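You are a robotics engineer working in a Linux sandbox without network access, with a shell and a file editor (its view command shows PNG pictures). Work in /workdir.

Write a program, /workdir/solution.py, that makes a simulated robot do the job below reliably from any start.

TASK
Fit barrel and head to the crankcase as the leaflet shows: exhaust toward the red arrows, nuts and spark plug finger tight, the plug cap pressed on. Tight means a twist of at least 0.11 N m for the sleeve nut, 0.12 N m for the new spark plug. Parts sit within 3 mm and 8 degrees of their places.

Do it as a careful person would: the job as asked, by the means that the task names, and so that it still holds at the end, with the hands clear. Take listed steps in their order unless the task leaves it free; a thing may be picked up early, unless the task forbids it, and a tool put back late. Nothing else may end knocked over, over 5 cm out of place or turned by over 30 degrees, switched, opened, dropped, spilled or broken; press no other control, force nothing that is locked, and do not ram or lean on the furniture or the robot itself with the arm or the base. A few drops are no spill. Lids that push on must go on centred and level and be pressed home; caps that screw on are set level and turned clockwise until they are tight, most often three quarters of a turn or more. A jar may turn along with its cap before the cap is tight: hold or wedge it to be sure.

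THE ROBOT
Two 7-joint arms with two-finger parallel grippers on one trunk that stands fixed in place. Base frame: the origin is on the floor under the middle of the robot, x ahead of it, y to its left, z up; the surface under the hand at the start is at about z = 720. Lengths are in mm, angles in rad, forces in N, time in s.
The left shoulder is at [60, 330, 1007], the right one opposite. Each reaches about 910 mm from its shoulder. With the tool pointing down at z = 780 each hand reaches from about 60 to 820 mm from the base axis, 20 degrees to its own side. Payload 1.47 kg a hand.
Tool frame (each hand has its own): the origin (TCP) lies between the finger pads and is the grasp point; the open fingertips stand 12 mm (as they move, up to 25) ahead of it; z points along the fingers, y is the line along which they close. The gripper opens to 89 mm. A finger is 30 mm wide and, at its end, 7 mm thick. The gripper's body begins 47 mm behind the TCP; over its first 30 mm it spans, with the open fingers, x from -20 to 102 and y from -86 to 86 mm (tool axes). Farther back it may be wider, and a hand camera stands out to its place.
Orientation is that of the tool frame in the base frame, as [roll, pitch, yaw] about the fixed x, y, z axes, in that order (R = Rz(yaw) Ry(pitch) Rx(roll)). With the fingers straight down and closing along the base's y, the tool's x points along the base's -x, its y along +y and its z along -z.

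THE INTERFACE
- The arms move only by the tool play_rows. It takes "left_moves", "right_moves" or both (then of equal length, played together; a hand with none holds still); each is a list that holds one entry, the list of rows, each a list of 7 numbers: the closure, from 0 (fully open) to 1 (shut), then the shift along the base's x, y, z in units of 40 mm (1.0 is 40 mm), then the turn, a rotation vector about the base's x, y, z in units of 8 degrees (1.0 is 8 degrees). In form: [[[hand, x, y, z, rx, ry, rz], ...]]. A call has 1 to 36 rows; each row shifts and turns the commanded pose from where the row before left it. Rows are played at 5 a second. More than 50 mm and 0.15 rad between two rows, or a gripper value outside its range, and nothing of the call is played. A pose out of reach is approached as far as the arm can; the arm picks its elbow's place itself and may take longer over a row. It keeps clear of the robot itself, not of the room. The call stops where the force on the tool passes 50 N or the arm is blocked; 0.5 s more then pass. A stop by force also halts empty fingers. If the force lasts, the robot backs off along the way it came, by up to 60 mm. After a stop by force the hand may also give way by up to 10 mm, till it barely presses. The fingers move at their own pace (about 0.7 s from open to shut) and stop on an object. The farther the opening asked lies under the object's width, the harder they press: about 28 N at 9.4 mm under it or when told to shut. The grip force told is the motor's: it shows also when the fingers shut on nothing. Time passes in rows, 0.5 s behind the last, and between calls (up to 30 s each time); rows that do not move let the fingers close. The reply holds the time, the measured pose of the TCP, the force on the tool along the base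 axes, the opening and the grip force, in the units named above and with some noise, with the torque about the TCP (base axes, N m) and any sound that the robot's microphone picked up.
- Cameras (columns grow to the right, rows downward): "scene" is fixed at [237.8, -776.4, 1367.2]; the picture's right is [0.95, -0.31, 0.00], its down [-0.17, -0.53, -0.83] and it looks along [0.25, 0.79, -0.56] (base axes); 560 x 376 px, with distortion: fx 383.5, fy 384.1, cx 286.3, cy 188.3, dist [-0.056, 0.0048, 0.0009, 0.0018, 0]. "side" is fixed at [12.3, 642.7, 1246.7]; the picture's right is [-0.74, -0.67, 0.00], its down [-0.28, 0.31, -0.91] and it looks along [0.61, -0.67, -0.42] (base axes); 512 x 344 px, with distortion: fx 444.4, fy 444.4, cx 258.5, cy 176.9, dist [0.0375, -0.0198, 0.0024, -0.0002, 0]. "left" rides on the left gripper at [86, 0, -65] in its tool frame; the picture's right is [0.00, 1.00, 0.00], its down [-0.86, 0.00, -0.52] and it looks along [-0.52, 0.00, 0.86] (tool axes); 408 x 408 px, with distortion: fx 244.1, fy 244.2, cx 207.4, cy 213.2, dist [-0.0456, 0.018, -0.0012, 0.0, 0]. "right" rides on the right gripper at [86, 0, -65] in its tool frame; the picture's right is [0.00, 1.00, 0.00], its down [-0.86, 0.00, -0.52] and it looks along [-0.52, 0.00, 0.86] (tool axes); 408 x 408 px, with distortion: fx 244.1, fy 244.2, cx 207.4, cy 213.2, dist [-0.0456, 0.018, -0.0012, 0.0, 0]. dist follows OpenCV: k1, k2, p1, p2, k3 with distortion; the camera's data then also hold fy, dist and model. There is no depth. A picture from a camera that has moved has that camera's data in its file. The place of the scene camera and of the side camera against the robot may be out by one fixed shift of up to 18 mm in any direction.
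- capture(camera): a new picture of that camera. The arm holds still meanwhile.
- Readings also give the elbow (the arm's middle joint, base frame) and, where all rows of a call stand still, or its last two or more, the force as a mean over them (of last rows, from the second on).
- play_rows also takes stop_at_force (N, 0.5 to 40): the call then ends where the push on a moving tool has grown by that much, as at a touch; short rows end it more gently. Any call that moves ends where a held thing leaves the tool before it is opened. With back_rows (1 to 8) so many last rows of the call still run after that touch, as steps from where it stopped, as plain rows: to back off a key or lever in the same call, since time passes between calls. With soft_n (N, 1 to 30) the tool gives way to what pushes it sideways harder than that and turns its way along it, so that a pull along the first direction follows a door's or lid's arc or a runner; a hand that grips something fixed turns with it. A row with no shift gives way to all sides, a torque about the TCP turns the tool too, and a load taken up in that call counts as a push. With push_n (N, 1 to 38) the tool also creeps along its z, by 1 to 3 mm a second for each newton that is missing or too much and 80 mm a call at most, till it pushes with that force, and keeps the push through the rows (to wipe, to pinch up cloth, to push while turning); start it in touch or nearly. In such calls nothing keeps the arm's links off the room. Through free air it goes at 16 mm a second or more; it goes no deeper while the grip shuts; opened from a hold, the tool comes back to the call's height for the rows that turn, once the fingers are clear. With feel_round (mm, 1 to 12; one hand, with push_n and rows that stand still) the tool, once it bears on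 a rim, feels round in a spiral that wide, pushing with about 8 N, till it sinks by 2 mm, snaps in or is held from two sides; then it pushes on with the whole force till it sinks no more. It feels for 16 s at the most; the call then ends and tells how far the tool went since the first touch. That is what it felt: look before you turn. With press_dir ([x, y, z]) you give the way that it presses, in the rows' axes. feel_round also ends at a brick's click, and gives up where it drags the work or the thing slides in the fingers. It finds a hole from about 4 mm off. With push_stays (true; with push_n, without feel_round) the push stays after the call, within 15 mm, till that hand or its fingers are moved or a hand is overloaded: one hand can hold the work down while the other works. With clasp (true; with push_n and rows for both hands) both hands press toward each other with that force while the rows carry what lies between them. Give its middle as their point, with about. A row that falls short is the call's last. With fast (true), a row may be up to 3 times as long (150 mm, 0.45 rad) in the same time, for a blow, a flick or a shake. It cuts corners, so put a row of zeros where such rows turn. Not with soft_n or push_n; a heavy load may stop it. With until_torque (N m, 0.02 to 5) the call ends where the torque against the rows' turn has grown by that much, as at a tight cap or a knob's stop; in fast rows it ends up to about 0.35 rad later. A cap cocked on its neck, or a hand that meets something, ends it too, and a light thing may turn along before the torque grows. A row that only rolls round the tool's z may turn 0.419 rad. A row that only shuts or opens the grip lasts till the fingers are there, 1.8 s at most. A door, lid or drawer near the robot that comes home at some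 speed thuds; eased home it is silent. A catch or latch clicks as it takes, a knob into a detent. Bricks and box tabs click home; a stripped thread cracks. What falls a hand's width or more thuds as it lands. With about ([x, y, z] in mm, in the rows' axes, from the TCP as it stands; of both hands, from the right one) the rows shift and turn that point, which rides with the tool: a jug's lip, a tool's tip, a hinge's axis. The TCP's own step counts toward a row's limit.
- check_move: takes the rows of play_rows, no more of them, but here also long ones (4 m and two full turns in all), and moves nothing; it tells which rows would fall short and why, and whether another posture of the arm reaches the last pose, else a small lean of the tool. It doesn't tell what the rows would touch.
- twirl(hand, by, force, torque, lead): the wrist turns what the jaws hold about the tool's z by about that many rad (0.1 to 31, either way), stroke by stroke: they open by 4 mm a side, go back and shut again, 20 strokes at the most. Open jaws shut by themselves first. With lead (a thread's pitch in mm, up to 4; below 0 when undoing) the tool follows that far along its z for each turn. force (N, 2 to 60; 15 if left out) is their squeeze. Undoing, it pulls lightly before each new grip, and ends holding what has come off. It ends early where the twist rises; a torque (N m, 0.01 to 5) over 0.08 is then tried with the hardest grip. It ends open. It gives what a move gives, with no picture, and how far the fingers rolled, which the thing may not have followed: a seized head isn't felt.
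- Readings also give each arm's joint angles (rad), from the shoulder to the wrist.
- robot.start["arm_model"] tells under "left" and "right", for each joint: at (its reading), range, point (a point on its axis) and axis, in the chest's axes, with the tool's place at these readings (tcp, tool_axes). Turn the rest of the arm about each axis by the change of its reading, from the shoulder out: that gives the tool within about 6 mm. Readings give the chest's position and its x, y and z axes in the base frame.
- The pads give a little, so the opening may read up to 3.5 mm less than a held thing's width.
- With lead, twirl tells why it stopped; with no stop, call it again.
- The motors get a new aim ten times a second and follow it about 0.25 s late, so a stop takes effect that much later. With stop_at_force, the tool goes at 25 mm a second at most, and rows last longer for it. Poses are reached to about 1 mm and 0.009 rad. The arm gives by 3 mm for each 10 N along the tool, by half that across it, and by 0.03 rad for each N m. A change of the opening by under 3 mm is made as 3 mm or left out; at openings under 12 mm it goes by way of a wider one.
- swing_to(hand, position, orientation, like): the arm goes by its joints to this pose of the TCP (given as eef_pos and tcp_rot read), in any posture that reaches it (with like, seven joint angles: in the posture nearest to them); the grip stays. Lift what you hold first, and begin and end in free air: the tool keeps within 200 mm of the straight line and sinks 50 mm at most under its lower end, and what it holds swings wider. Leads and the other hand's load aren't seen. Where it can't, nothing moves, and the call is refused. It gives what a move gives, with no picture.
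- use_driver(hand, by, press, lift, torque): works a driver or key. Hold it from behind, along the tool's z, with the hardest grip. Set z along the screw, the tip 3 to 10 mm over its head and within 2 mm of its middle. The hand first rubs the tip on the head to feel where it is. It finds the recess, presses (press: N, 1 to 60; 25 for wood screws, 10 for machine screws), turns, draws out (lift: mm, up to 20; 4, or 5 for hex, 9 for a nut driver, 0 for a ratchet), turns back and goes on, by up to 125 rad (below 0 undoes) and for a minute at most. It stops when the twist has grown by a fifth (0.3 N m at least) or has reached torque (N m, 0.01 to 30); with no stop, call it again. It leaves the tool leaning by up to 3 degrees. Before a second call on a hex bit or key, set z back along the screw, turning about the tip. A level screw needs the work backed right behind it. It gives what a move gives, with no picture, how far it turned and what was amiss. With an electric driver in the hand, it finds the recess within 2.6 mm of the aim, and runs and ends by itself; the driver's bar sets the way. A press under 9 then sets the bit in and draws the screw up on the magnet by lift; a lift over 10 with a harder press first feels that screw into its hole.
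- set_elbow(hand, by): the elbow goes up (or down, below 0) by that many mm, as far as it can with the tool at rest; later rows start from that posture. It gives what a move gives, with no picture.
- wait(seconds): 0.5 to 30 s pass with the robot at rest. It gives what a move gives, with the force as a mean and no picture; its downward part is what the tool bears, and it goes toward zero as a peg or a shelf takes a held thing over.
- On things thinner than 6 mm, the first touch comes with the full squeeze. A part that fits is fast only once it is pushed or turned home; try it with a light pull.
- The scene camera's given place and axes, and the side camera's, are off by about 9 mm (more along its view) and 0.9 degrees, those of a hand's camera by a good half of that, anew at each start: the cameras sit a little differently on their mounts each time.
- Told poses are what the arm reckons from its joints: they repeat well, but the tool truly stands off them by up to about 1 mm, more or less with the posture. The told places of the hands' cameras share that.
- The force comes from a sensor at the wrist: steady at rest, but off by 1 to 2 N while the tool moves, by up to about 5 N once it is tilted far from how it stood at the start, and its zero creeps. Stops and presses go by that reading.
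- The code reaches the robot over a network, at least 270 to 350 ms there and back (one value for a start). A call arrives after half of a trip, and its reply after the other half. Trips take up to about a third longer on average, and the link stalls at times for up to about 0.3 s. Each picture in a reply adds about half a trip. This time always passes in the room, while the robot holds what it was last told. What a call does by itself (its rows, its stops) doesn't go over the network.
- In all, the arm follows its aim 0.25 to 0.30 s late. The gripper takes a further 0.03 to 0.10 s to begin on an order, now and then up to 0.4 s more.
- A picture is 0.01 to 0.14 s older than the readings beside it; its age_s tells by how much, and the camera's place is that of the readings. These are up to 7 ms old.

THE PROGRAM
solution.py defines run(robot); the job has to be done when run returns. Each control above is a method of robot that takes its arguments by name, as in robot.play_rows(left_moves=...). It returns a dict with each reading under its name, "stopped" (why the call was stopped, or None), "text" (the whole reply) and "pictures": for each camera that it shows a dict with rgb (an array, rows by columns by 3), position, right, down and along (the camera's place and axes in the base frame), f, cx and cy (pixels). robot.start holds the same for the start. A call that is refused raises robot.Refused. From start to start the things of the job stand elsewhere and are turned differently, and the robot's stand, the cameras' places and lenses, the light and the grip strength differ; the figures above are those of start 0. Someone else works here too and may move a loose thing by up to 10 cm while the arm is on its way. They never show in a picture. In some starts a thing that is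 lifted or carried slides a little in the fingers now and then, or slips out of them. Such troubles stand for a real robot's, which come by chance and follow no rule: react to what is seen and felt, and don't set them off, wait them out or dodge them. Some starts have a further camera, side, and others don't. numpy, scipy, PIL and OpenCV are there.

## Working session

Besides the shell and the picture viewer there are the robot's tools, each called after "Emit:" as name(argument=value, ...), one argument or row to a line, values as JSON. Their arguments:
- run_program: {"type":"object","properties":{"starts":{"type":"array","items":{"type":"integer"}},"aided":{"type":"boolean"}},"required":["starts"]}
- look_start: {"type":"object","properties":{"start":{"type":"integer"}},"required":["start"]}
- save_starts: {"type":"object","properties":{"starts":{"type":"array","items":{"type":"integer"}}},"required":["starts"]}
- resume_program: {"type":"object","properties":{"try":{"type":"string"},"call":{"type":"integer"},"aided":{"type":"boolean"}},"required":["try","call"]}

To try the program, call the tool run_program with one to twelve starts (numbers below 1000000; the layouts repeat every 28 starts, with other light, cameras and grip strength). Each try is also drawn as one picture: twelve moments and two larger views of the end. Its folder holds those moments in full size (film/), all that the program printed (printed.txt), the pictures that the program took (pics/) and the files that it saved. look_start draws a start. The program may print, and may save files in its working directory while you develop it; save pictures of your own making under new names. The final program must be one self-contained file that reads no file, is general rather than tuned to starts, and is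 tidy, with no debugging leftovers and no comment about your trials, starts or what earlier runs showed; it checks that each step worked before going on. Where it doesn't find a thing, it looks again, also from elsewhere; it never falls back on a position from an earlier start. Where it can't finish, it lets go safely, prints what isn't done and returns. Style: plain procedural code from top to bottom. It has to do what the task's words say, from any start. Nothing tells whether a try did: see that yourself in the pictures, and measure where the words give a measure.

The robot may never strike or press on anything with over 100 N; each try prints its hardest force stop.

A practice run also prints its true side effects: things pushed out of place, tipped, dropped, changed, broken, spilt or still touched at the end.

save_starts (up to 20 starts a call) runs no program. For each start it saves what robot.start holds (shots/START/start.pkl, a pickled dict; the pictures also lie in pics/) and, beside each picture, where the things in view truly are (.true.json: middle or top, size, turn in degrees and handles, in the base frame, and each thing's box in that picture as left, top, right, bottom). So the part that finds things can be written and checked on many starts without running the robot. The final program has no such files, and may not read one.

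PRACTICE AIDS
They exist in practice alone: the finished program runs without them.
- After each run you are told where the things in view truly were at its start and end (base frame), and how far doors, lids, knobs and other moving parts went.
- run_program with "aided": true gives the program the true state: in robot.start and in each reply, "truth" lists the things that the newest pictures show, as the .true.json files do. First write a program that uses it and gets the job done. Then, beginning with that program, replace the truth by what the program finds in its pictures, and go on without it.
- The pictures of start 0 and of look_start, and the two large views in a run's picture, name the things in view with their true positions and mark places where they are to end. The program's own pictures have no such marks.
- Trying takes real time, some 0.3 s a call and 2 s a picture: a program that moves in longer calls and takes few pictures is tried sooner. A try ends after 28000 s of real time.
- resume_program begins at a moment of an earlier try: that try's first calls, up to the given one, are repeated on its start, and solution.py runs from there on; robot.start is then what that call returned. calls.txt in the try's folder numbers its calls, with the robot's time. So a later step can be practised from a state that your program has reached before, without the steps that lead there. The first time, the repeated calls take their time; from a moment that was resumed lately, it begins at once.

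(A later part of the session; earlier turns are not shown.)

```bash
cd /workdir; cat src/y_main.py; cat src/c_plan.py
```

```text
# ------------------------------------------------------------------ the job

def begin(robot):
    W.clear()
    W.update(robot=robot, now=robot.start, dice=np.random.default_rng(0), shuffle=0., busy=None, held=None, loose=[],
             unseen=[], leaflet=None, built={}, mount={}, wood={}, asked=dict.fromkeys(HANDS, OPEN), heard='',
             wanted=['base gasket', 'barrel', 'head gasket', 'head'] + ['washer'] * 4 + ['nut'] * 4 + ['plug', 'cap'])
    learn_arms(robot.start)
    W['home'] = {hand: inverse(hand, shoulder(hand)[None] * [1, 1.7, 1] + [190, 0, 90],
                               tool(40 * np.sign(shoulder(hand)[1]))[None])[0][0] for hand in HANDS}


def room_taken(name, place, proud):
    """The blocks round a part on the engine; a round one may stand proud of its final height."""
    if name == 'barrel':
        return [block(place, 45, 45, BARREL_TOP, corner=16), block(place - 57 * W['exhaust'][:, 0], 14, 14, 873, 843)]
    if name == 'head':
        return [block(place, 45, 45, 930.6, corner=10), block(place, 13.7, 13.7, 940.2, corner=13.7)]
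    pieces = {'nut': [(8, 952.5)], 'plug': [(12, 957.2), (6, 995.5)], 'cap': [(10, 1016)]}.get(name, [])
    return [block(place, radius, radius, top + proud, corner=radius) for radius, top in pieces]


def washer_seen(view, home):
    """Whether a washer's rim shows round a stud, on the side toward the head's corner."""
    out = turn(UP, heading(home - at(0, 0, 0)) + np.arange(-75, 76, 7.5))[:, :, 0]
    spokes, rims = np.arange(7, 12.6, 0.25)[:, None, None] * out, []
    for middle in grid(home, 2.4, 2.4, 0.4).reshape(-1, 3):
        shade = np.log(seen(view, 'grey', middle + spokes) + 8)
        fall = np.median(shade[:-4] - shade[4:], axis=1)
        rims.append(fall[3:5].max() - np.median(fall))
    return max(rims) > 0.12


def shows_in_place(name, place):
    """Looks at a part on the engine, from up to three sides, till it is seen to be home."""
    kind = KINDS[name]
    home, round_one = place * [1, 1, 0] + kind['home'] * UP, 'radius' in kind
    for yaw in np.add([0, 50, -50], 12 * W['shuffle']):
        if name == 'washer':
            outward = turn(UP, yaw / 2) @ unit(place - at(0, 0, 0))
            if washer_seen(look_at(home + 25 * UP, UP + 0.3 * outward, 130), home):
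                return True
            continue
        towards = UP - (1.2 if round_one else 0.9 if name == 'barrel' else 0.4) * turn(UP, yaw) @ W['exhaust'][:, 0]
        view = look_at(home * [1, 1, 0] + max(home[2] + 30 * round_one, STUD_TOP + 8) * UP, towards, 150)
        doubt = (0.3, 0.3, 6, 0, 0, 20 * (name != 'cap')) if round_one else (2, 2, 2, 0, 0, 2)
        p, R, score = max((fit([view], kind['shape'], kind['colour'], home + rise * UP, W['exhaust'] @ turn(UP, spin), doubt)
                           for rise in (0, 7) for spin in (0, 20, 40)[:3 if name in THREADS else 1]),
                          key=lambda each: each[2])
        if score > 0.33 and -6 < p[2] - home[2] < (6 if name.endswith('gasket') else 3):
            if name != 'barrel' or exhaust_seen(view, p, R):
                return True
    return False


def install(name, place):
    """Fits one part and checks it; what an earlier attempt got done is not done again."""
    kind, step = KINDS[name], len(W['wanted'])
    if step not in W['built']:
        if not W['held']:
            fetch(name, place)
        W['heard'] = ''
        put_on(place)
        if kind['width'] > 25:
            W['engine'] = (load_pose()[0] * [1, 1, 0], W['engine'][1])
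        W['built'][step] = room_taken(name, place, 9 if name in THREADS else 2)
        if name == 'cap':
            press(W['held']['hand'], GRIP_PRESS)
        let_go(kind['entry'] - kind['low'] + 14)
    if name in THREADS:
        screw_in(name, place)
    if name == 'cap' and 'snap' not in W['heard']:
        press_cap(place)
    if not shows_in_place(name, place):
        raise Trouble('the %s does not show in its place' % name)
    W['built'][step] = room_taken(name, place, 0)


def get_clear():
    """Opens a hand that grips something fixed, and lifts it till it and its load are clear of things."""
    hand = W['busy']
    play(hand, [STILL] * 3)
    if W['held'] and (not holding() or len(W['wanted']) in W['built']):
        W['held'] = None
    if not W['held'] and gripping(hand):
        jaws(hand, min(opening(hand) + 9, OPEN))
    for _ in range(6):
        if W['held'] and np.linalg.norm((load_pose()[0] - at(0, 0, 0))[:2]) < 50:
            rise = KINDS[W['held']['kind']]['entry'] + 14 - load_pose()[0][2]
            if rise > 2:
                shift(hand, rise * UP, step=5, stop_at_force=12)


def recover(name, place):
    """After a trouble: frees the hand, lays down what it can take again, and looks at the loose parts anew."""
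    get_clear()
    if W['held'] and name not in HOLDERS and ('radius' in KINDS[name] or W['shuffle'] % 2 == 0):
        lay_down(place)
    if not W['held']:
        survey()
        if len(loose(name)) >= W['wanted'].count(name):
            W['built'].pop(len(W['wanted']), None)


def look_round():
    for attempt in range(3):
        try:
            W['shuffle'] = float(attempt)
            if 'exhaust' not in W:
                find_engine()
            return survey()
        except Trouble as trouble:
            print(trouble)
    raise Trouble('the work was not found')


def do_job():
    while W['wanted']:
        name = W['wanted'][0]
        place = at(*STUDS[4 - W['wanted'].count(name)]) if name in ('washer', 'nut') else at(0, 0, 0)
        for attempt in range(7):
            try:
                W['shuffle'] = float(attempt)
                if attempt:
                    recover(name, place)
                install(name, place)
                break
            except Trouble as trouble:
                print(trouble)
        else:
            raise Trouble('the %s could not be fitted' % name)
        W['wanted'].pop(0)
        checkpoint(name)


def finish():
    """Lays down what is still held, and takes both arms out of the way."""
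    try:
        if W['held']:
            get_clear()
        if W['held']:
            lay_down(at(0, 0, 0))
    except Trouble as trouble:
        print(trouble)
    for hand in sorted(HANDS, key=lambda hand: hand != W['busy']):
        try:
            park(hand)
        except Trouble as trouble:
            print(trouble)


def run(robot):
    begin(robot)
    try:
        look_round()
        checkpoint('survey')
        do_job()
    except Trouble as trouble:
        print('Stopped: %s. Not done: %s.' % (trouble, ', '.join(W['wanted'])))
    finish()


# ---------------------------------------------------------------- planning

RISE = 24.
SIGHT = [(-0.35, 0, 0.94), (-0.1, 0, 1), (-0.62, 0, 0.78), (-0.3, 0.35, 0.9), (-0.3, -0.35, 0.9)]


def options(p, R, cost, balls, lifts, without=None, least=0.5, hands=HANDS, near=False):
    """Of these tool poses, those that a hand reaches with room to spare at each lift: (cost, hand, index, posture).

    The posture is that at the last lift. After a trouble the order is shuffled a little, to try something else."""
    blocks, found = obstacles(without), []
    gap, clear = np.full((len(p), len(balls)), 40.), np.arange(len(p))
    for lift in lifts:
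        places = p[clear, None] + lift * UP + balls[:, :3] @ R[clear].transpose(0, 2, 1)
        gap[clear] = np.minimum(gap[clear], gaps(places, balls[:, 3], blocks))
        clear = np.flatnonzero(gap.min(1) >= least)
        if not len(clear):
            return []
    cost = cost + (np.maximum(10 - gap[:, balls[:, 3] > 0], 0) / 6).max(1) ** 2 + np.maximum(3 - gap.min(1), 0) / 4
    for hand in hands:
        some = clear[np.linalg.norm(p[clear] - 270 * R[clear, :, 2] - shoulder(hand), axis=1) < 740]
        some = some[np.argsort(cost[some])[:260]]
        if not len(some):
            continue
        around = np.vstack([blocks, other_arm(hand, W['home'][other(hand)])])
        first, short = inverse(hand, p[some] + lifts[-1] * UP, R[some])
        last, shorter = inverse(hand, p[some] + lifts[0] * UP, R[some], first)
        good = (short < 0.5) & (shorter < 0.5) & (hand_gap(p[some] + lifts[-1] * UP, R[some], balls, around) > least)
        total = cost[some] + W['dice'].uniform(0, 0.01 + W['shuffle'], len(some)) + 0.5 * (hand != W['busy'])
        total += near * np.abs(first - joints(hand)).max(1) / 3
        for q in (first, last):
            good &= usable(hand, q) & (arm_gap(hand, q, around) > 5)
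            total += strain(hand, q)[0] / 2 + 4 * np.maximum(1 - q[:, 3], 0) + 2 * np.maximum(0.15 - q[:, 5], 0)
        found += [(total[k], hand, some[k], first[k]) for k in np.flatnonzero(good)]
    return sorted(found, key=lambda option: option[0])


def go(hand, q, p, R, width=None):
    """Parks the other arm and brings this one to a planned pose, with the jaws at this width."""
    park(other(hand))
    W['busy'] = hand
    if width is not None and width < opening(hand) - 2:
        jaws(hand, width)
    travel(hand, q, p, R)
    if width is not None and width > opening(hand) + 2:
        jaws(hand, width)


def in_clear_view(places, target, blocks, skip=22.):
    """Whether the lines from these places to the target pass all blocks."""
    reach = np.linalg.norm(places - target, axis=1)[:, None]
    steps = skip + (reach - skip) * np.linspace(0, 1, 40) ** 1.3
    return gaps(target + steps[..., None] * unit(places - target)[:, None], np.zeros(40), blocks).min(1) > 3


def look_at(target, towards, distance, without=None, hands=HANDS, rays=SIGHT):
    """Takes a picture of the target from about this direction and distance, along one of these rays (tool frame)."""
    R = np.array([tool(yaw, tilt) for yaw in range(0, 360, 15) for tilt in (0, 14, 28, 42, 56)])
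    way = np.concatenate([R @ ray for ray in unit(np.array(rays))])
    cost = (np.degrees(np.arccos(np.clip(-way @ unit(np.array(towards)), -1, 1))) / 9) ** 2
    cost += np.repeat(np.arange(len(rays)) / 4, len(R))
    R = np.tile(R, (len(rays), 1, 1))
    for far in (1, 1.4, 1.9):
        places = target - far * distance * way
        keep = np.flatnonzero(in_clear_view(places, target, obstacles(without, False)) & (cost < 40))
        p = places - R @ CAMERA
        found = options(p[keep], R[keep], cost[keep], hand_balls(OPEN), [0], None, 14, hands, True) if len(keep) else []
        for _, hand, k, q in found[:9:4]:
            try:
                go(hand, q, p[keep[k]], R[keep[k]], OPEN)
                return look(hand)
            except Trouble as trouble:
                print(trouble)
    raise Trouble('no pose from which to look at %s' % np.round(target))


def pinch(spot, yaw, tilt, depth, width):
    """The tool pose whose fingers reach that deep below a spot, with the spot midway across the pads."""
    R, slope, side = tool(yaw, tilt), np.tan(np.radians(np.abs(tilt))) + 1e-9, np.where(np.less(tilt, 0), -1., 1.)
    middle = (np.minimum(depth / slope, 30 * np.hypot(1, slope) - depth * slope) - depth * slope) / 2
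    corner = tip(width) * R[..., 2] - 15 * side[..., None] * R[..., 0]
    return spot - np.multiply.outer(depth, UP) - (side * middle)[..., None] * turn(UP, yaw)[..., 0] - corner, R


def wall_grip(top, yaw, tilt, side):
    """The tool pose with one finger in the barrel's bore and one on the fins at that side."""
    t, depth = np.radians(tilt), 24 - 0.6 * tilt
    back = -15 * np.cos(t) - (depth + 15 * np.sin(t)) * np.tan(t)
    front = min(15 * np.cos(t), depth / np.tan(t + 1e-6))
    inside = np.sqrt(23.4 ** 2 - ((front - back) / 2) ** 2)
    R = tool(yaw, tilt)
    return top + turn(UP, yaw) @ [-(back + front) / 2, side * (inside + 45) / 2, -depth] - R @ [0, 0, tip(45 - inside)], R


def lies_flat(part):
    """Whether a gasket or washer is off its holder, so that only fingertips pressed onto the top can catch its edge."""
    return part['kind'] in HOLDERS and part['p'][2] < ground(part['p']) + 6


def grips(part):
    """Groups of ways to take a part so that it can be fitted at once: (width, opening, [(p, R, cost)])."""
    p, R, name, kind = part['p'], part['R'], part['kind'], KINDS[part['kind']]
    width, yaw, ways = kind['width'], heading(R[:, 0]), []
    raised = not lies_flat(part)
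    if name.endswith('gasket'):
        for quarter in range(4):
            for tilt in (0, 8, 15, 22):
                Rt = tool(yaw + 90 * quarter, tilt)
                ways.append((p - Rt @ [0, 0, tip(width) - 6], Rt, abs(tilt - 8) / 10) if raised
                            else (*pinch(p, yaw + 90 * quarter, tilt, 1, width), tilt))
        return [(width, OPEN, ways)]
    if name == 'barrel':
        return [(width, 42, [(*wall_grip(p, yaw + 90 * quarter, tilt, side), tilt / 4 + quarter % 2)
                             for quarter in range(4) for side in (1, -1) for tilt in (0, 6, 10, 14, 18)])]
    if name == 'head':
        return [(width, OPEN, [(*pinch(p + 24.4 * UP, yaw + half, tilt, 9.4, width), tilt / 6)
                               for half in (0, 180) for tilt in (0, 6, 10, 14, 18)])]
    if name == 'washer':
        for yaw in range(0, 360, 15):
            for tilt in range(0, 31, 5):
                Rt = tool(yaw, tilt)
                ways.append((p - Rt @ [-min(tilt, 10), 0, tip(width) - 4.5], Rt, tilt / 8) if raised
                            else (*pinch(p, yaw, tilt, 1, width), tilt))
        return [(width, 28, ways)]
    axis = R[:, 2]
    for yaw in range(0, 360, 15) if abs(axis[2]) > 0.95 else (heading(axis), heading(-axis)):
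        for tilt in range(0, 61, 5):
            lean = np.degrees(np.arccos(np.clip(-tool(yaw, tilt)[:, 2] @ axis, -1, 1)))
            for less in (0, 1.2, 2.4) if lean < 58 else ():
                ways.append((*pinch(p + kind['hold'] * axis, yaw, tilt, kind['rest'] - 0.7 - less, width),
                             less + (max(lean - 42, 0) / 10) ** 2 + (max(tilt - 45, 0) / 10) ** 2))
    return [(width, width + spare, [(a, b, c + (14 - spare) / 3) for a, b, c in ways]) for spare in (14, 7) if ways]


def rough_grips(part):
    """Groups of ways to take a nut, the plug or the cap so as to lay it down better; bred to fit into tight places."""
    p, axis, kind, dice = part['p'], part['R'][:, 2], KINDS[part['kind']], W['dice']
    half, thick, blocks, groups = kind['box'][1][2], 2 * kind['radius'], obstacles(part), []
    length, deepest = 2 * half * np.hypot(*axis[:2]), min(kind['rest'], 9) - 0.8
    for skew in range(-180, 180, 15):
        along, across = abs(np.sin(np.radians(skew))), abs(np.cos(np.radians(skew)))
        width = length * along + thick * max(across, abs(axis[2]))
        awkward = (1 - abs(axis[2])) * (5 * along * across + 2 * along) * length / 34
        balls = np.vstack([hand_balls(min(width + 9, OPEN)), hand_balls(width)[:35]])
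        far = 0.7 * half * (along < 0.3)
        low, high = np.array([[-7, -20, -28, 2, -10, -5, -far * (part['kind'] != 'plug')], [7, 65, 28, deepest, 10, 5, far]])
        genes = np.vstack([dice.uniform(low, high, (60, 7)), [[0, tilt, 0, deepest, 0, 0, 0] for tilt in (0, 15, 30, 45)]])
        for spread in (0.15, 0.1, 0.07, 0.05, 0.03, 0):
            wide, tilt, lean, depth, aside, over, slide = genes.T
            yaw = heading(axis) + skew + wide
            forth, left = np.moveaxis(turn(UP, yaw), 2, 0)[:2]
            spot = p + np.outer(slide - 9.8 * (part['kind'] == 'plug' and along < 0.3), axis)
            aside = aside * np.clip(1 - np.abs(tilt) / 25, 0, 1)
            place, R = pinch(spot + aside[:, None] * forth + over[:, None] * left, yaw, tilt, depth, width)
            roll = Rotation.from_rotvec(forth * np.radians(lean)[:, None]).as_matrix()
            place, R = spot + np.einsum('nij,nj->ni', roll, place - spot), roll @ R
            cost = awkward + (np.abs([wide / 7, (tilt - 15) / 25, lean / 9, aside / 6, over / 2.5, slide / 7]).sum(0)
                              + (deepest - depth) / 1.5)
            gap = np.minimum(hand_gap(place, R, balls, blocks), hand_gap(place + RISE * UP, R, balls, blocks))
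            wrist = np.min([np.linalg.norm(place - 270 * R[..., 2] - shoulder(hand), axis=1) for hand in HANDS], 0)
            best = np.argsort(cost + 3 * np.maximum(0.6 - gap, 0) + np.maximum(wrist - 690, 0) / 5)[:10]
            if gap[best].max() < -160 * spread:
                break
            genes = np.vstack([genes[best], np.clip(np.repeat(genes[best], 5, 0)
                                                    + dice.normal(0, spread, (50, 7)) * (high - low), low, high)])
        groups.append((width, min(width + 9, OPEN), list(zip(place[best], R[best], cost[best]))))
    return groups


def ground(p):
    """The height of the board, or beside it of the bench."""
    x, y, _ = (p - at(-30, 0, 0)) @ W['engine'][1]
    return BOARD if abs(x) < 165 and abs(y) < 390 else BENCH


def grip_options(part, groups, room):
    """The grips that can be made, best first."""
    found = []
    for width, wide, ways in groups:
        p, R, cost = map(np.array, zip(*ways))
        rise = {'barrel': 36, 'head': 30}.get(part['kind'], RISE)
        balls = np.vstack([hand_balls(wide), hand_balls(width)])
        found += [dict(cost=total, hand=hand, p=p[k], R=R[k], q=q, width=width, opening=wide, rise=rise)
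                  for total, hand, k, q in options(p, R, cost, balls, [0, 8, rise], part, room)]
    return sorted(found, key=lambda grip: grip['cost'])


def in_tool(p, R, part):
    """A part's pose in the frame of the tool at p, R."""
    return dict(kind=part['kind'], p=R.T @ (part['p'] - p), R=R.T @ part['R'])


def seat_options(hand, held, place, had, least):
    """Tool poses that bring a held part to where it is let go on the engine; had: the part's axes before."""
    name, kind = held['kind'], KINDS[held['kind']]
    yaws = np.arange(0., 360, 360 / {'barrel': 1, 'head': 2, 'base gasket': 4, 'head gasket': 4}.get(name, 24))
    R = W['exhaust'] @ turn(UP, yaws) @ held['R'].T
    cost = np.zeros(len(R))
    if name.endswith('gasket'):
        cost = 4. * (np.einsum('nij,ij->n', R @ held['R'], had) < 2)
    p = [place[0], place[1], kind['low']] - R @ held['p']
    rise = kind['entry'] - kind['low'] + 14
    balls = hand_balls(min(kind['width'] + 8, OPEN))
    return [dict(cost=total, p=p[k] + rise * UP, R=R[k], q=q)
            for total, _, k, q in options(p, R, cost, balls, np.linspace(0, rise, 5), None, least, [hand])]


def best_grip(part, groups, room, onward):
    """The grip that is best together with the poses that onward(hand, held) offers for the held part, or None."""
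    best, least, tried = None, np.inf, set()
    for grip in grip_options(part, groups, room):
        held = in_tool(grip['p'], grip['R'], part)
        axes = held['R'] if part['kind'] == 'barrel' else held['R'][:, 2]
        key = (grip['hand'], *np.round(axes.ravel() * 20))
        if grip['cost'] > least - 0.5 or len(tried) > (8 if best else 80):
            break
        if key not in tried:
            tried.add(key)
            for option in onward(grip['hand'], held)[:1]:
                if grip['cost'] + option['cost'] < least:
                    best, least = grip, grip['cost'] + option['cost']
    return best


def plan_fitting(part, place):
    """The best grip with which a hand can take the part straight to its place, if there is one."""
    for least in (0.3, -1, -2.5)[:3 if part['kind'] in HOLDERS else 1]:
        grip = best_grip(part, grips(part), least, lambda hand, held: seat_options(hand, held, place, part['R'], least))
        if grip:
            return grip
    return None


def laying_options(hand, held, place, width):
    """Tool poses that lay a held part on a free spot of the board from which it is easy to take to its place."""
    kind, ways = KINDS[held['kind']], []
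    fitter = shoulder(min(HANDS, key=lambda side: abs(np.linalg.norm((place - shoulder(side))[:2]) - 480)))
    spots = np.array([at(x, y, BOARD) for x in (-150, -115, -70, -20, 25) for y in range(-345, 346, 46)])
    blocks = obstacles()
    room = gaps(spots[:, None], np.zeros(1), blocks[blocks[:, 8] > BOARD + 1] * [1, 1, 1, 1, 1, 1, 1, 0, 1], 150)[:, 0]
    spare = room - np.linalg.norm(np.abs(kind['box']).max(0)[:2] if 'radius' not in kind else kind['box'][1][2])
    turns = [tool(yaw, tilt) for yaw in range(0, 360, 20) for tilt in (0, 15, 30, 45)]
    if 'radius' not in kind:
        turns = turn(UP, np.arange(0., 360, 30)) @ held['R'].T
    for spot, free in zip(spots[spare > 5], spare[spare > 5]):
        outward = (spot - fitter) * [1, 1, 0]
        for R in turns:
            axis = R @ held['R'][:, 2]
            cost = abs(np.linalg.norm(outward) - 560) / 120 + max(60 - free, 0) / 15
            height = kind['rest'] + 4 * (held['kind'] in HOLDERS)
            if 'radius' in kind:
                off = np.degrees(np.arccos(np.clip(-unit(axis * [1, 1, 0]) @ unit(outward), -1, 1)))
                cost += (off / 40) ** 2 + 4 * abs(axis[2]) + 50 * (abs(axis[2]) > 0.8)
                height = kind['box'][1][2] * abs(axis[2]) + kind['rest'] * np.hypot(*axis[:2])
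            ways.append((spot + (height + 3) * UP - R @ held['p'], R, cost))
    if not ways:
        return []
    p, R, cost = map(np.array, zip(*sorted(ways, key=lambda way: way[2])[:1500]))
    return [dict(cost=total, p=p[k] + 25 * UP, R=R[k], q=q)
            for total, _, k, q in options(p, R, cost, hand_balls(min(width + 12, OPEN)), [0, 25], None, 0, [hand])]


def plan_shifting(part, place):
    """The best grip with which a hand can lay a part that lies awkwardly somewhere better."""
    kind = KINDS[part['kind']]
    for least in (0.3, 0.3, -1, -2.5):
        grip = best_grip(part, rough_grips(part) if 'radius' in kind else grips(part), least,
                         lambda hand, held: laying_options(hand, held, place, kind['width']))
        if grip:
            return grip
    raise Trouble('no way to take the %s' % part['kind'])


def plan_strokes(spot, width, depth):
    """How to turn an upright hexagon whose top is at spot when it is home: hand, tilt, first yaw, sweep, posture."""
    balls = hand_balls(1.155 * width + 7)
    for tilt, sweep in ((0, 240), (0, 120), (10, 120), (18, 120), (26, 120), (16, 60), (24, 60), (32, 60)):
        yaws = np.arange(-240, 241, 20)
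        p, R = map(np.array, zip(*[pinch(spot, yaw, tilt, depth, width) for yaw in yaws]))
        found, plans = options(p, R, 0. * yaws, balls, [0, 8, 30]), []
        for hand in HANDS:
            reached = {k: (cost, q) for cost, side, k, q in found if side == hand}
            for first in reached:
                arc = [reached.get(first - k) for k in range(sweep // 20 + 2)]
                if all(arc) and np.abs(np.diff([q for _, q in arc], axis=0)).max() < 1:
                    plans.append((np.mean([cost for cost, _ in arc]), hand, tilt, yaws[first], sweep, arc[0][1]))
        if plans:
            return min(plans, key=lambda plan: plan[0])[1:]
    raise Trouble('no hand reaches the place to turn it')
```

```bash
cd /workdir; cat src/b_vision.py
```

```text
# ---------------------------------------------------------------- pictures

def as_view(picture, hand=None):
    """A picture with its camera's place and axes; a hand's camera is placed by its measured mount."""
    u, _, v = np.linalg.svd(np.array([picture['right'], picture['down'], picture['along']], float).T)
    view = dict(rgb=picture['rgb'].astype(np.float32), place=np.array(picture['position'], float), axes=u @ v,
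                K=np.array([[picture['f'], 0, picture['cx']], [0, picture.get('fy', picture['f']), picture['cy']],
                            [0, 0, 1]]), dist=np.array(picture.get('dist', [0] * 5), float), hand=hand)
    view['hidden'] = np.zeros(view['rgb'].shape[:2], np.uint8)
    if hand:
        view['tool'], view['width'] = pose(hand), opening(hand)
        if hand in W['mount']:
            mount(view, *W['mount'][hand])
        hide_fingers(view)
    return view


def mount(view, place, axes):
    p, R = view['tool']
    view['place'], view['axes'] = p + R @ place, R @ axes


def hide_fingers(view):
    p, R = view['tool']
    half, end = view['width'] / 2, tip(view['width'])
    view['hidden'][:] = 0
    for side in (1, -1):
        for corners in (((0, 1), (7, 1), (0, 18), (7, 18)), ((0, 15), (12, 15), (0, 50), (12, 50)),
                        ((0, 42), (17, 42), (0, 70), (50, 70))):
            points = np.array([(x, side * (half + y), end - z) for x in (-15.5, 15.5) for y, z in corners])
            hull = cv2.convexHull(np.round(project(view, points @ R.T + p)).astype(np.int32))
            cv2.fillConvexPoly(view['hidden'], hull, 1)
    view['hidden'] = cv2.dilate(view['hidden'], np.ones((5, 5), np.uint8))


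def look(camera):
    return as_view(W['robot'].capture(camera=camera)['pictures'][camera], camera if camera in HANDS else None)


def project(view, points):
    local = (points - view['place']) @ view['axes']
    x, y = np.moveaxis(local[..., :2] / np.maximum(local[..., 2:], 5), -1, 0)
    k1, k2, p1, p2, k3 = view['dist']
    r2 = np.minimum(x * x + y * y, 3)
    scale, K = 1 + r2 * (k1 + r2 * (k2 + r2 * k3)), view['K']
    return np.stack([K[0, 0] * (x * scale + 2 * p1 * x * y + p2 * (r2 + 2 * x * x)) + K[0, 2],
                     K[1, 1] * (y * scale + p1 * (r2 + 2 * y * y) + 2 * p2 * x * y) + K[1, 2]], -1)


def on_level(view, pixels, z):
    """Where the rays through these pixels meet the height z."""
    flat = cv2.undistortPoints(np.reshape(pixels, (-1, 1, 2)).astype(float), view['K'], view['dist'])[:, 0]
    rays = np.c_[flat, np.ones(len(flat))] @ view['axes'].T
    return view['place'] + rays * ((z - view['place'][2]) / np.minimum(rays[:, 2], -1e-3))[:, None]


def in_sight(view, pixels):
    rows, columns = view['hidden'].shape
    u, v = np.moveaxis(np.round(pixels).astype(int), -1, 0)
    return ((u > 2) & (v > 2) & (u < columns - 3) & (v < rows - 3)
            & (view['hidden'][v.clip(0, rows - 1), u.clip(0, columns - 1)] == 0))


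def sample(image, pixels):
    return map_coordinates(image, [pixels[..., 1], pixels[..., 0]], order=1, mode='nearest')


def channel(view, kind):
    """An image in which things of one kind are bright; the board's wood, lit or shaded, is about nil."""
    if kind not in view:
        raw = np.moveaxis(view['rgb'], 2, 0)
        r, g, b = raw / W['wood'].get(view['hand'], WOOD)[:, None, None]
        glint = np.clip(2 * (raw[1] - 220), 0, 50) * np.clip((raw[1] - raw[2] - 30) / 20, 0, 1)
        view[kind] = {'light': lambda: 12 * np.sqrt(raw.mean(0)), 'white': lambda: 12 * np.sqrt(raw.min(0)),
                      'dark': lambda: -channel(view, 'light'), 'grey': lambda: (r + g + b) / 3,
                      'brass': lambda: (r + g) / 2 - b + glint, 'red': lambda: r - g, 'steel': lambda: b - r,
                      'green': lambda: 1.3 * g - r - 0.3 * b, 'orange': lambda: r - (g + b) / 2}[kind]()
    return view[kind]


def seen(view, kind, points):
    return sample(channel(view, kind), project(view, points))


def tint(view, kind, points):
    """A colour channel's share of the brightness at these points."""
    return seen(view, kind, points).mean() / (seen(view, 'grey', points).mean() + 3)


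WOOD = np.array([1.22, 1.03, 0.75], np.float32)


# ------------------------------------------------------------------ shapes
# A flat shape is rows of (point, outward direction) along level edges; a solid one is a list of convex pieces.

def line(a, b, out, count):
    share = (np.arange(count)[:, None] + 0.5) / count
    return np.c_[np.array(a) * (1 - share) + np.array(b) * share, np.tile(out, (count, 1))]


def ring(radius, z=0., count=24, middle=(0, 0, 0)):
    """A disc's edge, or with a negative radius a hole's."""
    out = turn(UP, (np.arange(count) + 0.5) * 360 / count)[:, :, 0]
    return np.c_[out * abs(radius) + middle + z * UP, out * np.sign(radius)]


def rectangle(half_x, half_y, corner, z=0., count=10):
    edges = []
    for k, (a, b) in enumerate([(half_x, half_y), (half_y, half_x)] * 2):
        side = line([a, corner - b + 1, z], [a, b - corner - 1, z], [1, 0, 0], count)
        if corner:
            side = np.vstack([side, ring(corner, z, 12, (a - corner, b - corner, 0))[:3]])
        edges.append((side.reshape(-1, 3) @ turn(UP, 90 * k).T).reshape(-1, 6))
    return np.vstack(edges)


def stud_holes(z=0.):
    return np.vstack([ring(-4.3, z, 12, stud) for stud in STUDS])


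def fin(start, end, y, z):
    count = max(2, int((end - start) / 5))
    ends = [[x, y, z, out, 0, 0] for x, out in ((start, -1), (end, 1)) if abs(x) != 22] * 2
    return np.vstack([line([start + 1, y + 1.2 * s, z], [end - 1, y + 1.2 * s, z], [0, s, 0], count)
                      for s in (1, -1)] + [ends])


def prism(profile, sides=20):
    """The convex body with these (radius, height) along its z."""
    out = turn(UP, np.arange(sides) * 360 / sides)[:, :, 0]
    return np.vstack([out * radius + z * UP for radius, z in profile])


def edge_points(view, shape, p, R):
    """Points of a shape's outline in its own frame, and the outward direction of each in the picture."""
    if not isinstance(shape, list):
        points, out = shape[:, :3] @ R.T + p, shape[:, 3:6] @ R.T
        pixels = project(view, points)
        along = shape[:, 6:] if shape.shape[1] > 6 else np.cross(shape[:, 3:6], UP)
        normal = unit(project(view, points + 0.2 * along @ R.T) - pixels)[:, ::-1] * [1, -1]
        return shape[:, :3], normal * np.sign(((project(view, points + 0.2 * out) - pixels) * normal).sum(1))[:, None]
    corners = [project(view, piece @ R.T + p).astype(np.float32) for piece in shape]
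    hulls = [cv2.convexHull(c, returnPoints=False)[:, 0] for c in corners]
    points, normals = [], []
    for k, (piece, pixels, hull) in enumerate(zip(shape, corners, hulls)):
        loop = np.r_[hull, hull[0]]
        sides = np.diff(pixels[loop], axis=0)
        way = np.r_[0, np.cumsum(np.linalg.norm(sides, axis=1))]
        marks = np.arange(0.5, way[-1], max(2., way[-1] / 90))
        side = np.searchsorted(way, marks) - 1
        share = ((marks - way[side]) / (way[side + 1] - way[side]))[:, None]
        spots = pixels[loop[side]] + share * sides[side]
        keep = [all(cv2.pointPolygonTest(corners[j][hulls[j]], tuple(map(float, spot)), True) < -1
                    for j in range(len(shape)) if j != k) for spot in spots]
        points.append((piece[loop[side]] * (1 - share) + piece[loop[side + 1]] * share)[keep])
        normals.append((unit(sides[side])[:, ::-1] * [1, -1])[keep])
    return np.vstack(points), np.vstack(normals)


def find_edges(view, kind, pixels, normals, span):
    """The steepest fall of a channel along each normal, and its strength."""
    steps = np.arange(-span - 1, span + 1.01, 0.25)
    track = pixels[:, None] + steps[:, None] * normals[:, None]
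    across = (normals[:, ::-1] * [1, -1])[:, None]
    values = sum(sample(channel(view, kind), track + k * across) for k in (-0.8, 0, 0.8)) / 3
    fall = (values[:, :-6] - values[:, 6:]) * in_sight(view, track[:, 3:-3])
    best = fall[:, 1:-1].argmax(1) + 1
    strength = fall[np.arange(len(best)), best]
    weight = np.maximum(fall - 0.5 * strength[:, None], 0) * (np.abs(np.arange(fall.shape[1]) - best[:, None]) <= 6)
    found = pixels + normals * ((weight * steps[3:-3]).sum(1) / (weight.sum(1) + 1e-9))[:, None]
    clean = (best > 1) & (best < fall.shape[1] - 2) & in_sight(view, found - normals) & in_sight(view, found + normals)
    return found, strength * clean


def match(view, shape, kind, p, R, span):
    """Pairs points of the shape with edges in the picture; also tells how many were in sight."""
    points, normals = edge_points(view, shape, p, R)
    pixels = project(view, points @ R.T + p)
    shown = in_sight(view, pixels)
    if shown.sum() < 4:
        return points[:0], normals[:0], pixels[:0], 0
    found, strength = find_edges(view, kind, pixels[shown], normals[shown], span)
    good = strength > max(0.25 * np.percentile(strength, 70), 1.5)
    return points[shown][good], normals[shown][good], found[good], shown.sum()


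LEVEL = (20, 20, 0, 0, 0, 20)
FREE = (20, 20, 20, 20, 20, 20)


def fit(views, shape, kind, p, R, doubt=LEVEL, spans=(8, 5, 3, 2), basis=np.eye(3)):
    """Fits a shape's pose to pictures. doubt: how far (mm, degrees, in the basis) the guess may be out.

    Returns the place, the axes and the share of the outline in sight that lies on edges."""
    free = np.flatnonzero(doubt)
    doubt, x = np.array(doubt, float)[free], np.zeros(len(free))

    def moved(x):
        full = np.zeros(6)
        full[free] = x
        return p + basis @ full[:3], Rotation.from_rotvec(basis @ np.radians(full[3:])).as_matrix() @ R

    def misses(x):
        place, axes = moved(x)
        return np.concatenate([((project(view, points @ axes.T + place) - found) * normals).sum(1)
                               for view, (points, normals, found, _) in zip(views, pairs)])

    for span in spans:
        pairs = [match(view, shape, kind, *moved(x), span) for view in views]
        if sum(len(pair[0]) for pair in pairs) < 8:
            return (*moved(x), 0.)
        for _ in range(4):
            miss = misses(x)
            J = np.array([misses(x + 0.02 * step) - miss for step in np.eye(len(x))]).T / 0.02
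            weight = 1 / (1 + (miss / max(span / 5, 0.4)) ** 2)
            x = x - np.linalg.solve(J.T * weight @ J + np.diag(1 / doubt ** 2), J.T * weight @ miss + x / doubt ** 2)
    return (*moved(x), (np.abs(misses(x)) < 0.7).sum() / max(sum(pair[3] for pair in pairs), 12))


PLATE_EDGE = rectangle(75, 90, 0, count=25)
PLATE_BODY = [np.array([(x, y, z) for x in (-75., 75.) for y in (-90, 90) for z in (-8, 0)])]
BARREL = np.vstack([rectangle(44.9, 44.9, 16), ring(-23.4, count=40), stud_holes()])
BOSS = np.vstack([ring(13.7, 37.2, 40), ring(-7.15, 37.2, 30)])
HEAD = np.vstack([BOSS] + [fin(*sorted((s * 22, s * 43.7)), y, 27.6) for s in (1, -1) for y in (0, 7.96, -7.96)]
                 + [fin(a, b, s * y, z) for s in (1, -1) for a, b, y, z in (
                     (-19.8, 19.8, 15.9, 27.6), (34, 43.7, 15.9, 27.6), (-43.7, -34, 15.9, 27.6),
                     (-14.2, 14.2, 23.8, 27.6), (-15.2, 15.2, 32.8, 24.4), (-38, 38, 40.85, 24.4))])
WASHER = np.vstack([ring(8.4), ring(-4.4, count=16)])
NUT = [prism([(8.05, -17), (8.05, 17)], 6)]
PLUG = [prism([(5.2, -33.5), (5.3, -21.8)]), prism([(9.2, -21.8), (9.2, -14.8)]),
        prism([(12.1, -14.8), (12.1, -4.8)], 6), prism([(5.7, -4.8), (5.4, 24), (3.5, 26.3)]),
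        prism([(2.4, 26), (2.4, 33.5)])]
CAP = [prism([(9.6, -22.9), (10, -21.5), (10, 19), (6.5, 22.9)])]
INSULATOR = np.vstack([line([a, s * radius, 0], [b, s * radius, 0], [0, s, 0], count) for s in (1, -1)
                       for a, b, radius, count in ((-3, 24, 5.6, 12), (-14, -6, 11, 3))]
                      + [line([26, -4, 0], [26, 4, 0], [1, 0, 0], 3)])
LEAFLET_EDGE = line([0, -110, 0], [0, 110, 0], [-1, 0, 0], 60)


def gasket(half, corner, bore):
    return np.vstack([rectangle(half, half, corner), ring(-bore, count=40), stud_holes()])


def rod(radius, half):
    return (-radius, -radius, -half), (radius, radius, half)


# Each kind of part: its outline, the channel that shows it, its box, its width in the fingers and by how much less they
# are asked to open. The height of its origin when it rests on a top (rest), first meets what it slides onto (entry), is
# let go there (low) and is home. The force (N) that shows a miss at the entry, and the step and force to slide it down.
KINDS = {
    'base gasket': dict(shape=gasket(40, 12, 27.3), colour='green', box=((-40, -40, -1.5), (40, 40, 0)), width=80,
                        squeeze=6, rest=1.5, entry=939.5, low=897, home=829.1, touch=2, step=10, push=3),
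    'barrel': dict(shape=BARREL, colour='light', box=((-70, -45, -83), (45, 45, 0)), width=27,
                   squeeze=27, rest=83, entry=1010, low=BARREL_TOP, home=BARREL_TOP, touch=4, step=8, push=8),
    'head gasket': dict(shape=gasket(38, 11, 23.8), colour='orange', box=((-38, -38, -1.5), (38, 38, 0)), width=76,
                        squeeze=6, rest=1.5, entry=939.5, low=913.5, home=HEAD_FOOT, touch=2, step=10, push=3),
    'head': dict(shape=HEAD, colour='light', box=((-45, -45, 0), (45, 45, 37.2)), width=85,
                 squeeze=15, rest=0, entry=STUD_TOP, low=HEAD_FOOT, home=HEAD_FOOT, touch=3.5, step=8, push=7),
    'washer': dict(shape=WASHER, colour='steel', box=((-8.4, -8.4, -1.6), (8.4, 8.4, 0)), width=16.8,
                   squeeze=16.8, rest=1.6, entry=939.6, low=937.2, home=918.1, touch=2, step=1, push=2),
    'nut': dict(shape=NUT, colour='brass', box=rod(8, 17), width=16, radius=8, hold=10,
                squeeze=14, rest=7, entry=955, low=947.5, home=935.4, touch=2.5, step=1.5, push=3),
    'plug': dict(shape=PLUG, colour='steel', box=rod(12, 33.5), width=11.2, radius=12, hold=17,
                 squeeze=11.2, rest=10.5, entry=973.5, low=967.5, home=961.8, touch=2.5, step=1, push=3),
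    'cap': dict(shape=CAP, colour='red', box=rod(10, 25.5), width=20, radius=10, hold=9,
                squeeze=12, rest=10, entry=1018.2, low=991, home=988, touch=2.5, step=2, push=7)}


def finger_edges(width):
    """The straight edges that the two fingers show to the hand's camera, in the tool frame."""
    half, end, edges = width / 2, tip(width), []
    for side in ([1, 1, 1], [1, -1, 1]):
        for a, b, out, count in (((10, 0.11, -2.14), (-8, 0.11, -2.14), (0, -1, 0), 12),
                                 ((-14.93, 0.13, -8), (-14.93, 0.13, -27), (0, -1, 0), 12),
                                 ((15.61, 6.8, -7), (15.61, 6.8, -16), (0, 1, 0), 10),
                                 ((14.76, 3, -2.44), (14.76, 6, -2.44), (0, 0, 1), 8),
                                 ((7.62, 13.75, -20), (7.62, 13.75, -35), (0, 1, 0), 10)):
            a, b = (np.add(point, [0, half, end]) * side for point in (a, b))
            edges.append(np.c_[line(a, b, np.multiply(out, side), count), np.tile(unit(b - a), (count, 1))])
    return np.vstack(edges)


def mount_from_fingers(view):
    """The camera's place and axes in the tool frame, from where it sees the fingers, and how well they fit."""
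    p, R = view['tool']
    own = dict(view, place=R.T @ (view['place'] - p), axes=R.T @ view['axes'], hidden=0 * view['hidden'])
    shape, ray = finger_edges(view['width']), unit(15 * UP - own['place'])
    guesses = [fit([own], shape, 'dark', far * ray + high * np.cross(ray, [0, 1, 0]) + [0, side, 0], np.eye(3),
                   (8, 8, 8, 0, 0, 0), (9, 6, 3)) for far in (-14, -5, 5, 14) for high in (-5, 0, 5) for side in (-4, 4)]
    best = max(guesses, key=lambda guess: guess[2])[0]
    shifted, turned, score = fit([own], shape, 'dark', best, np.eye(3), (8, 8, 8, 1.5, 1.5, 1.5), (4, 2, 2))
    return turned.T @ (own['place'] - shifted), turned.T @ own['axes'], score
```

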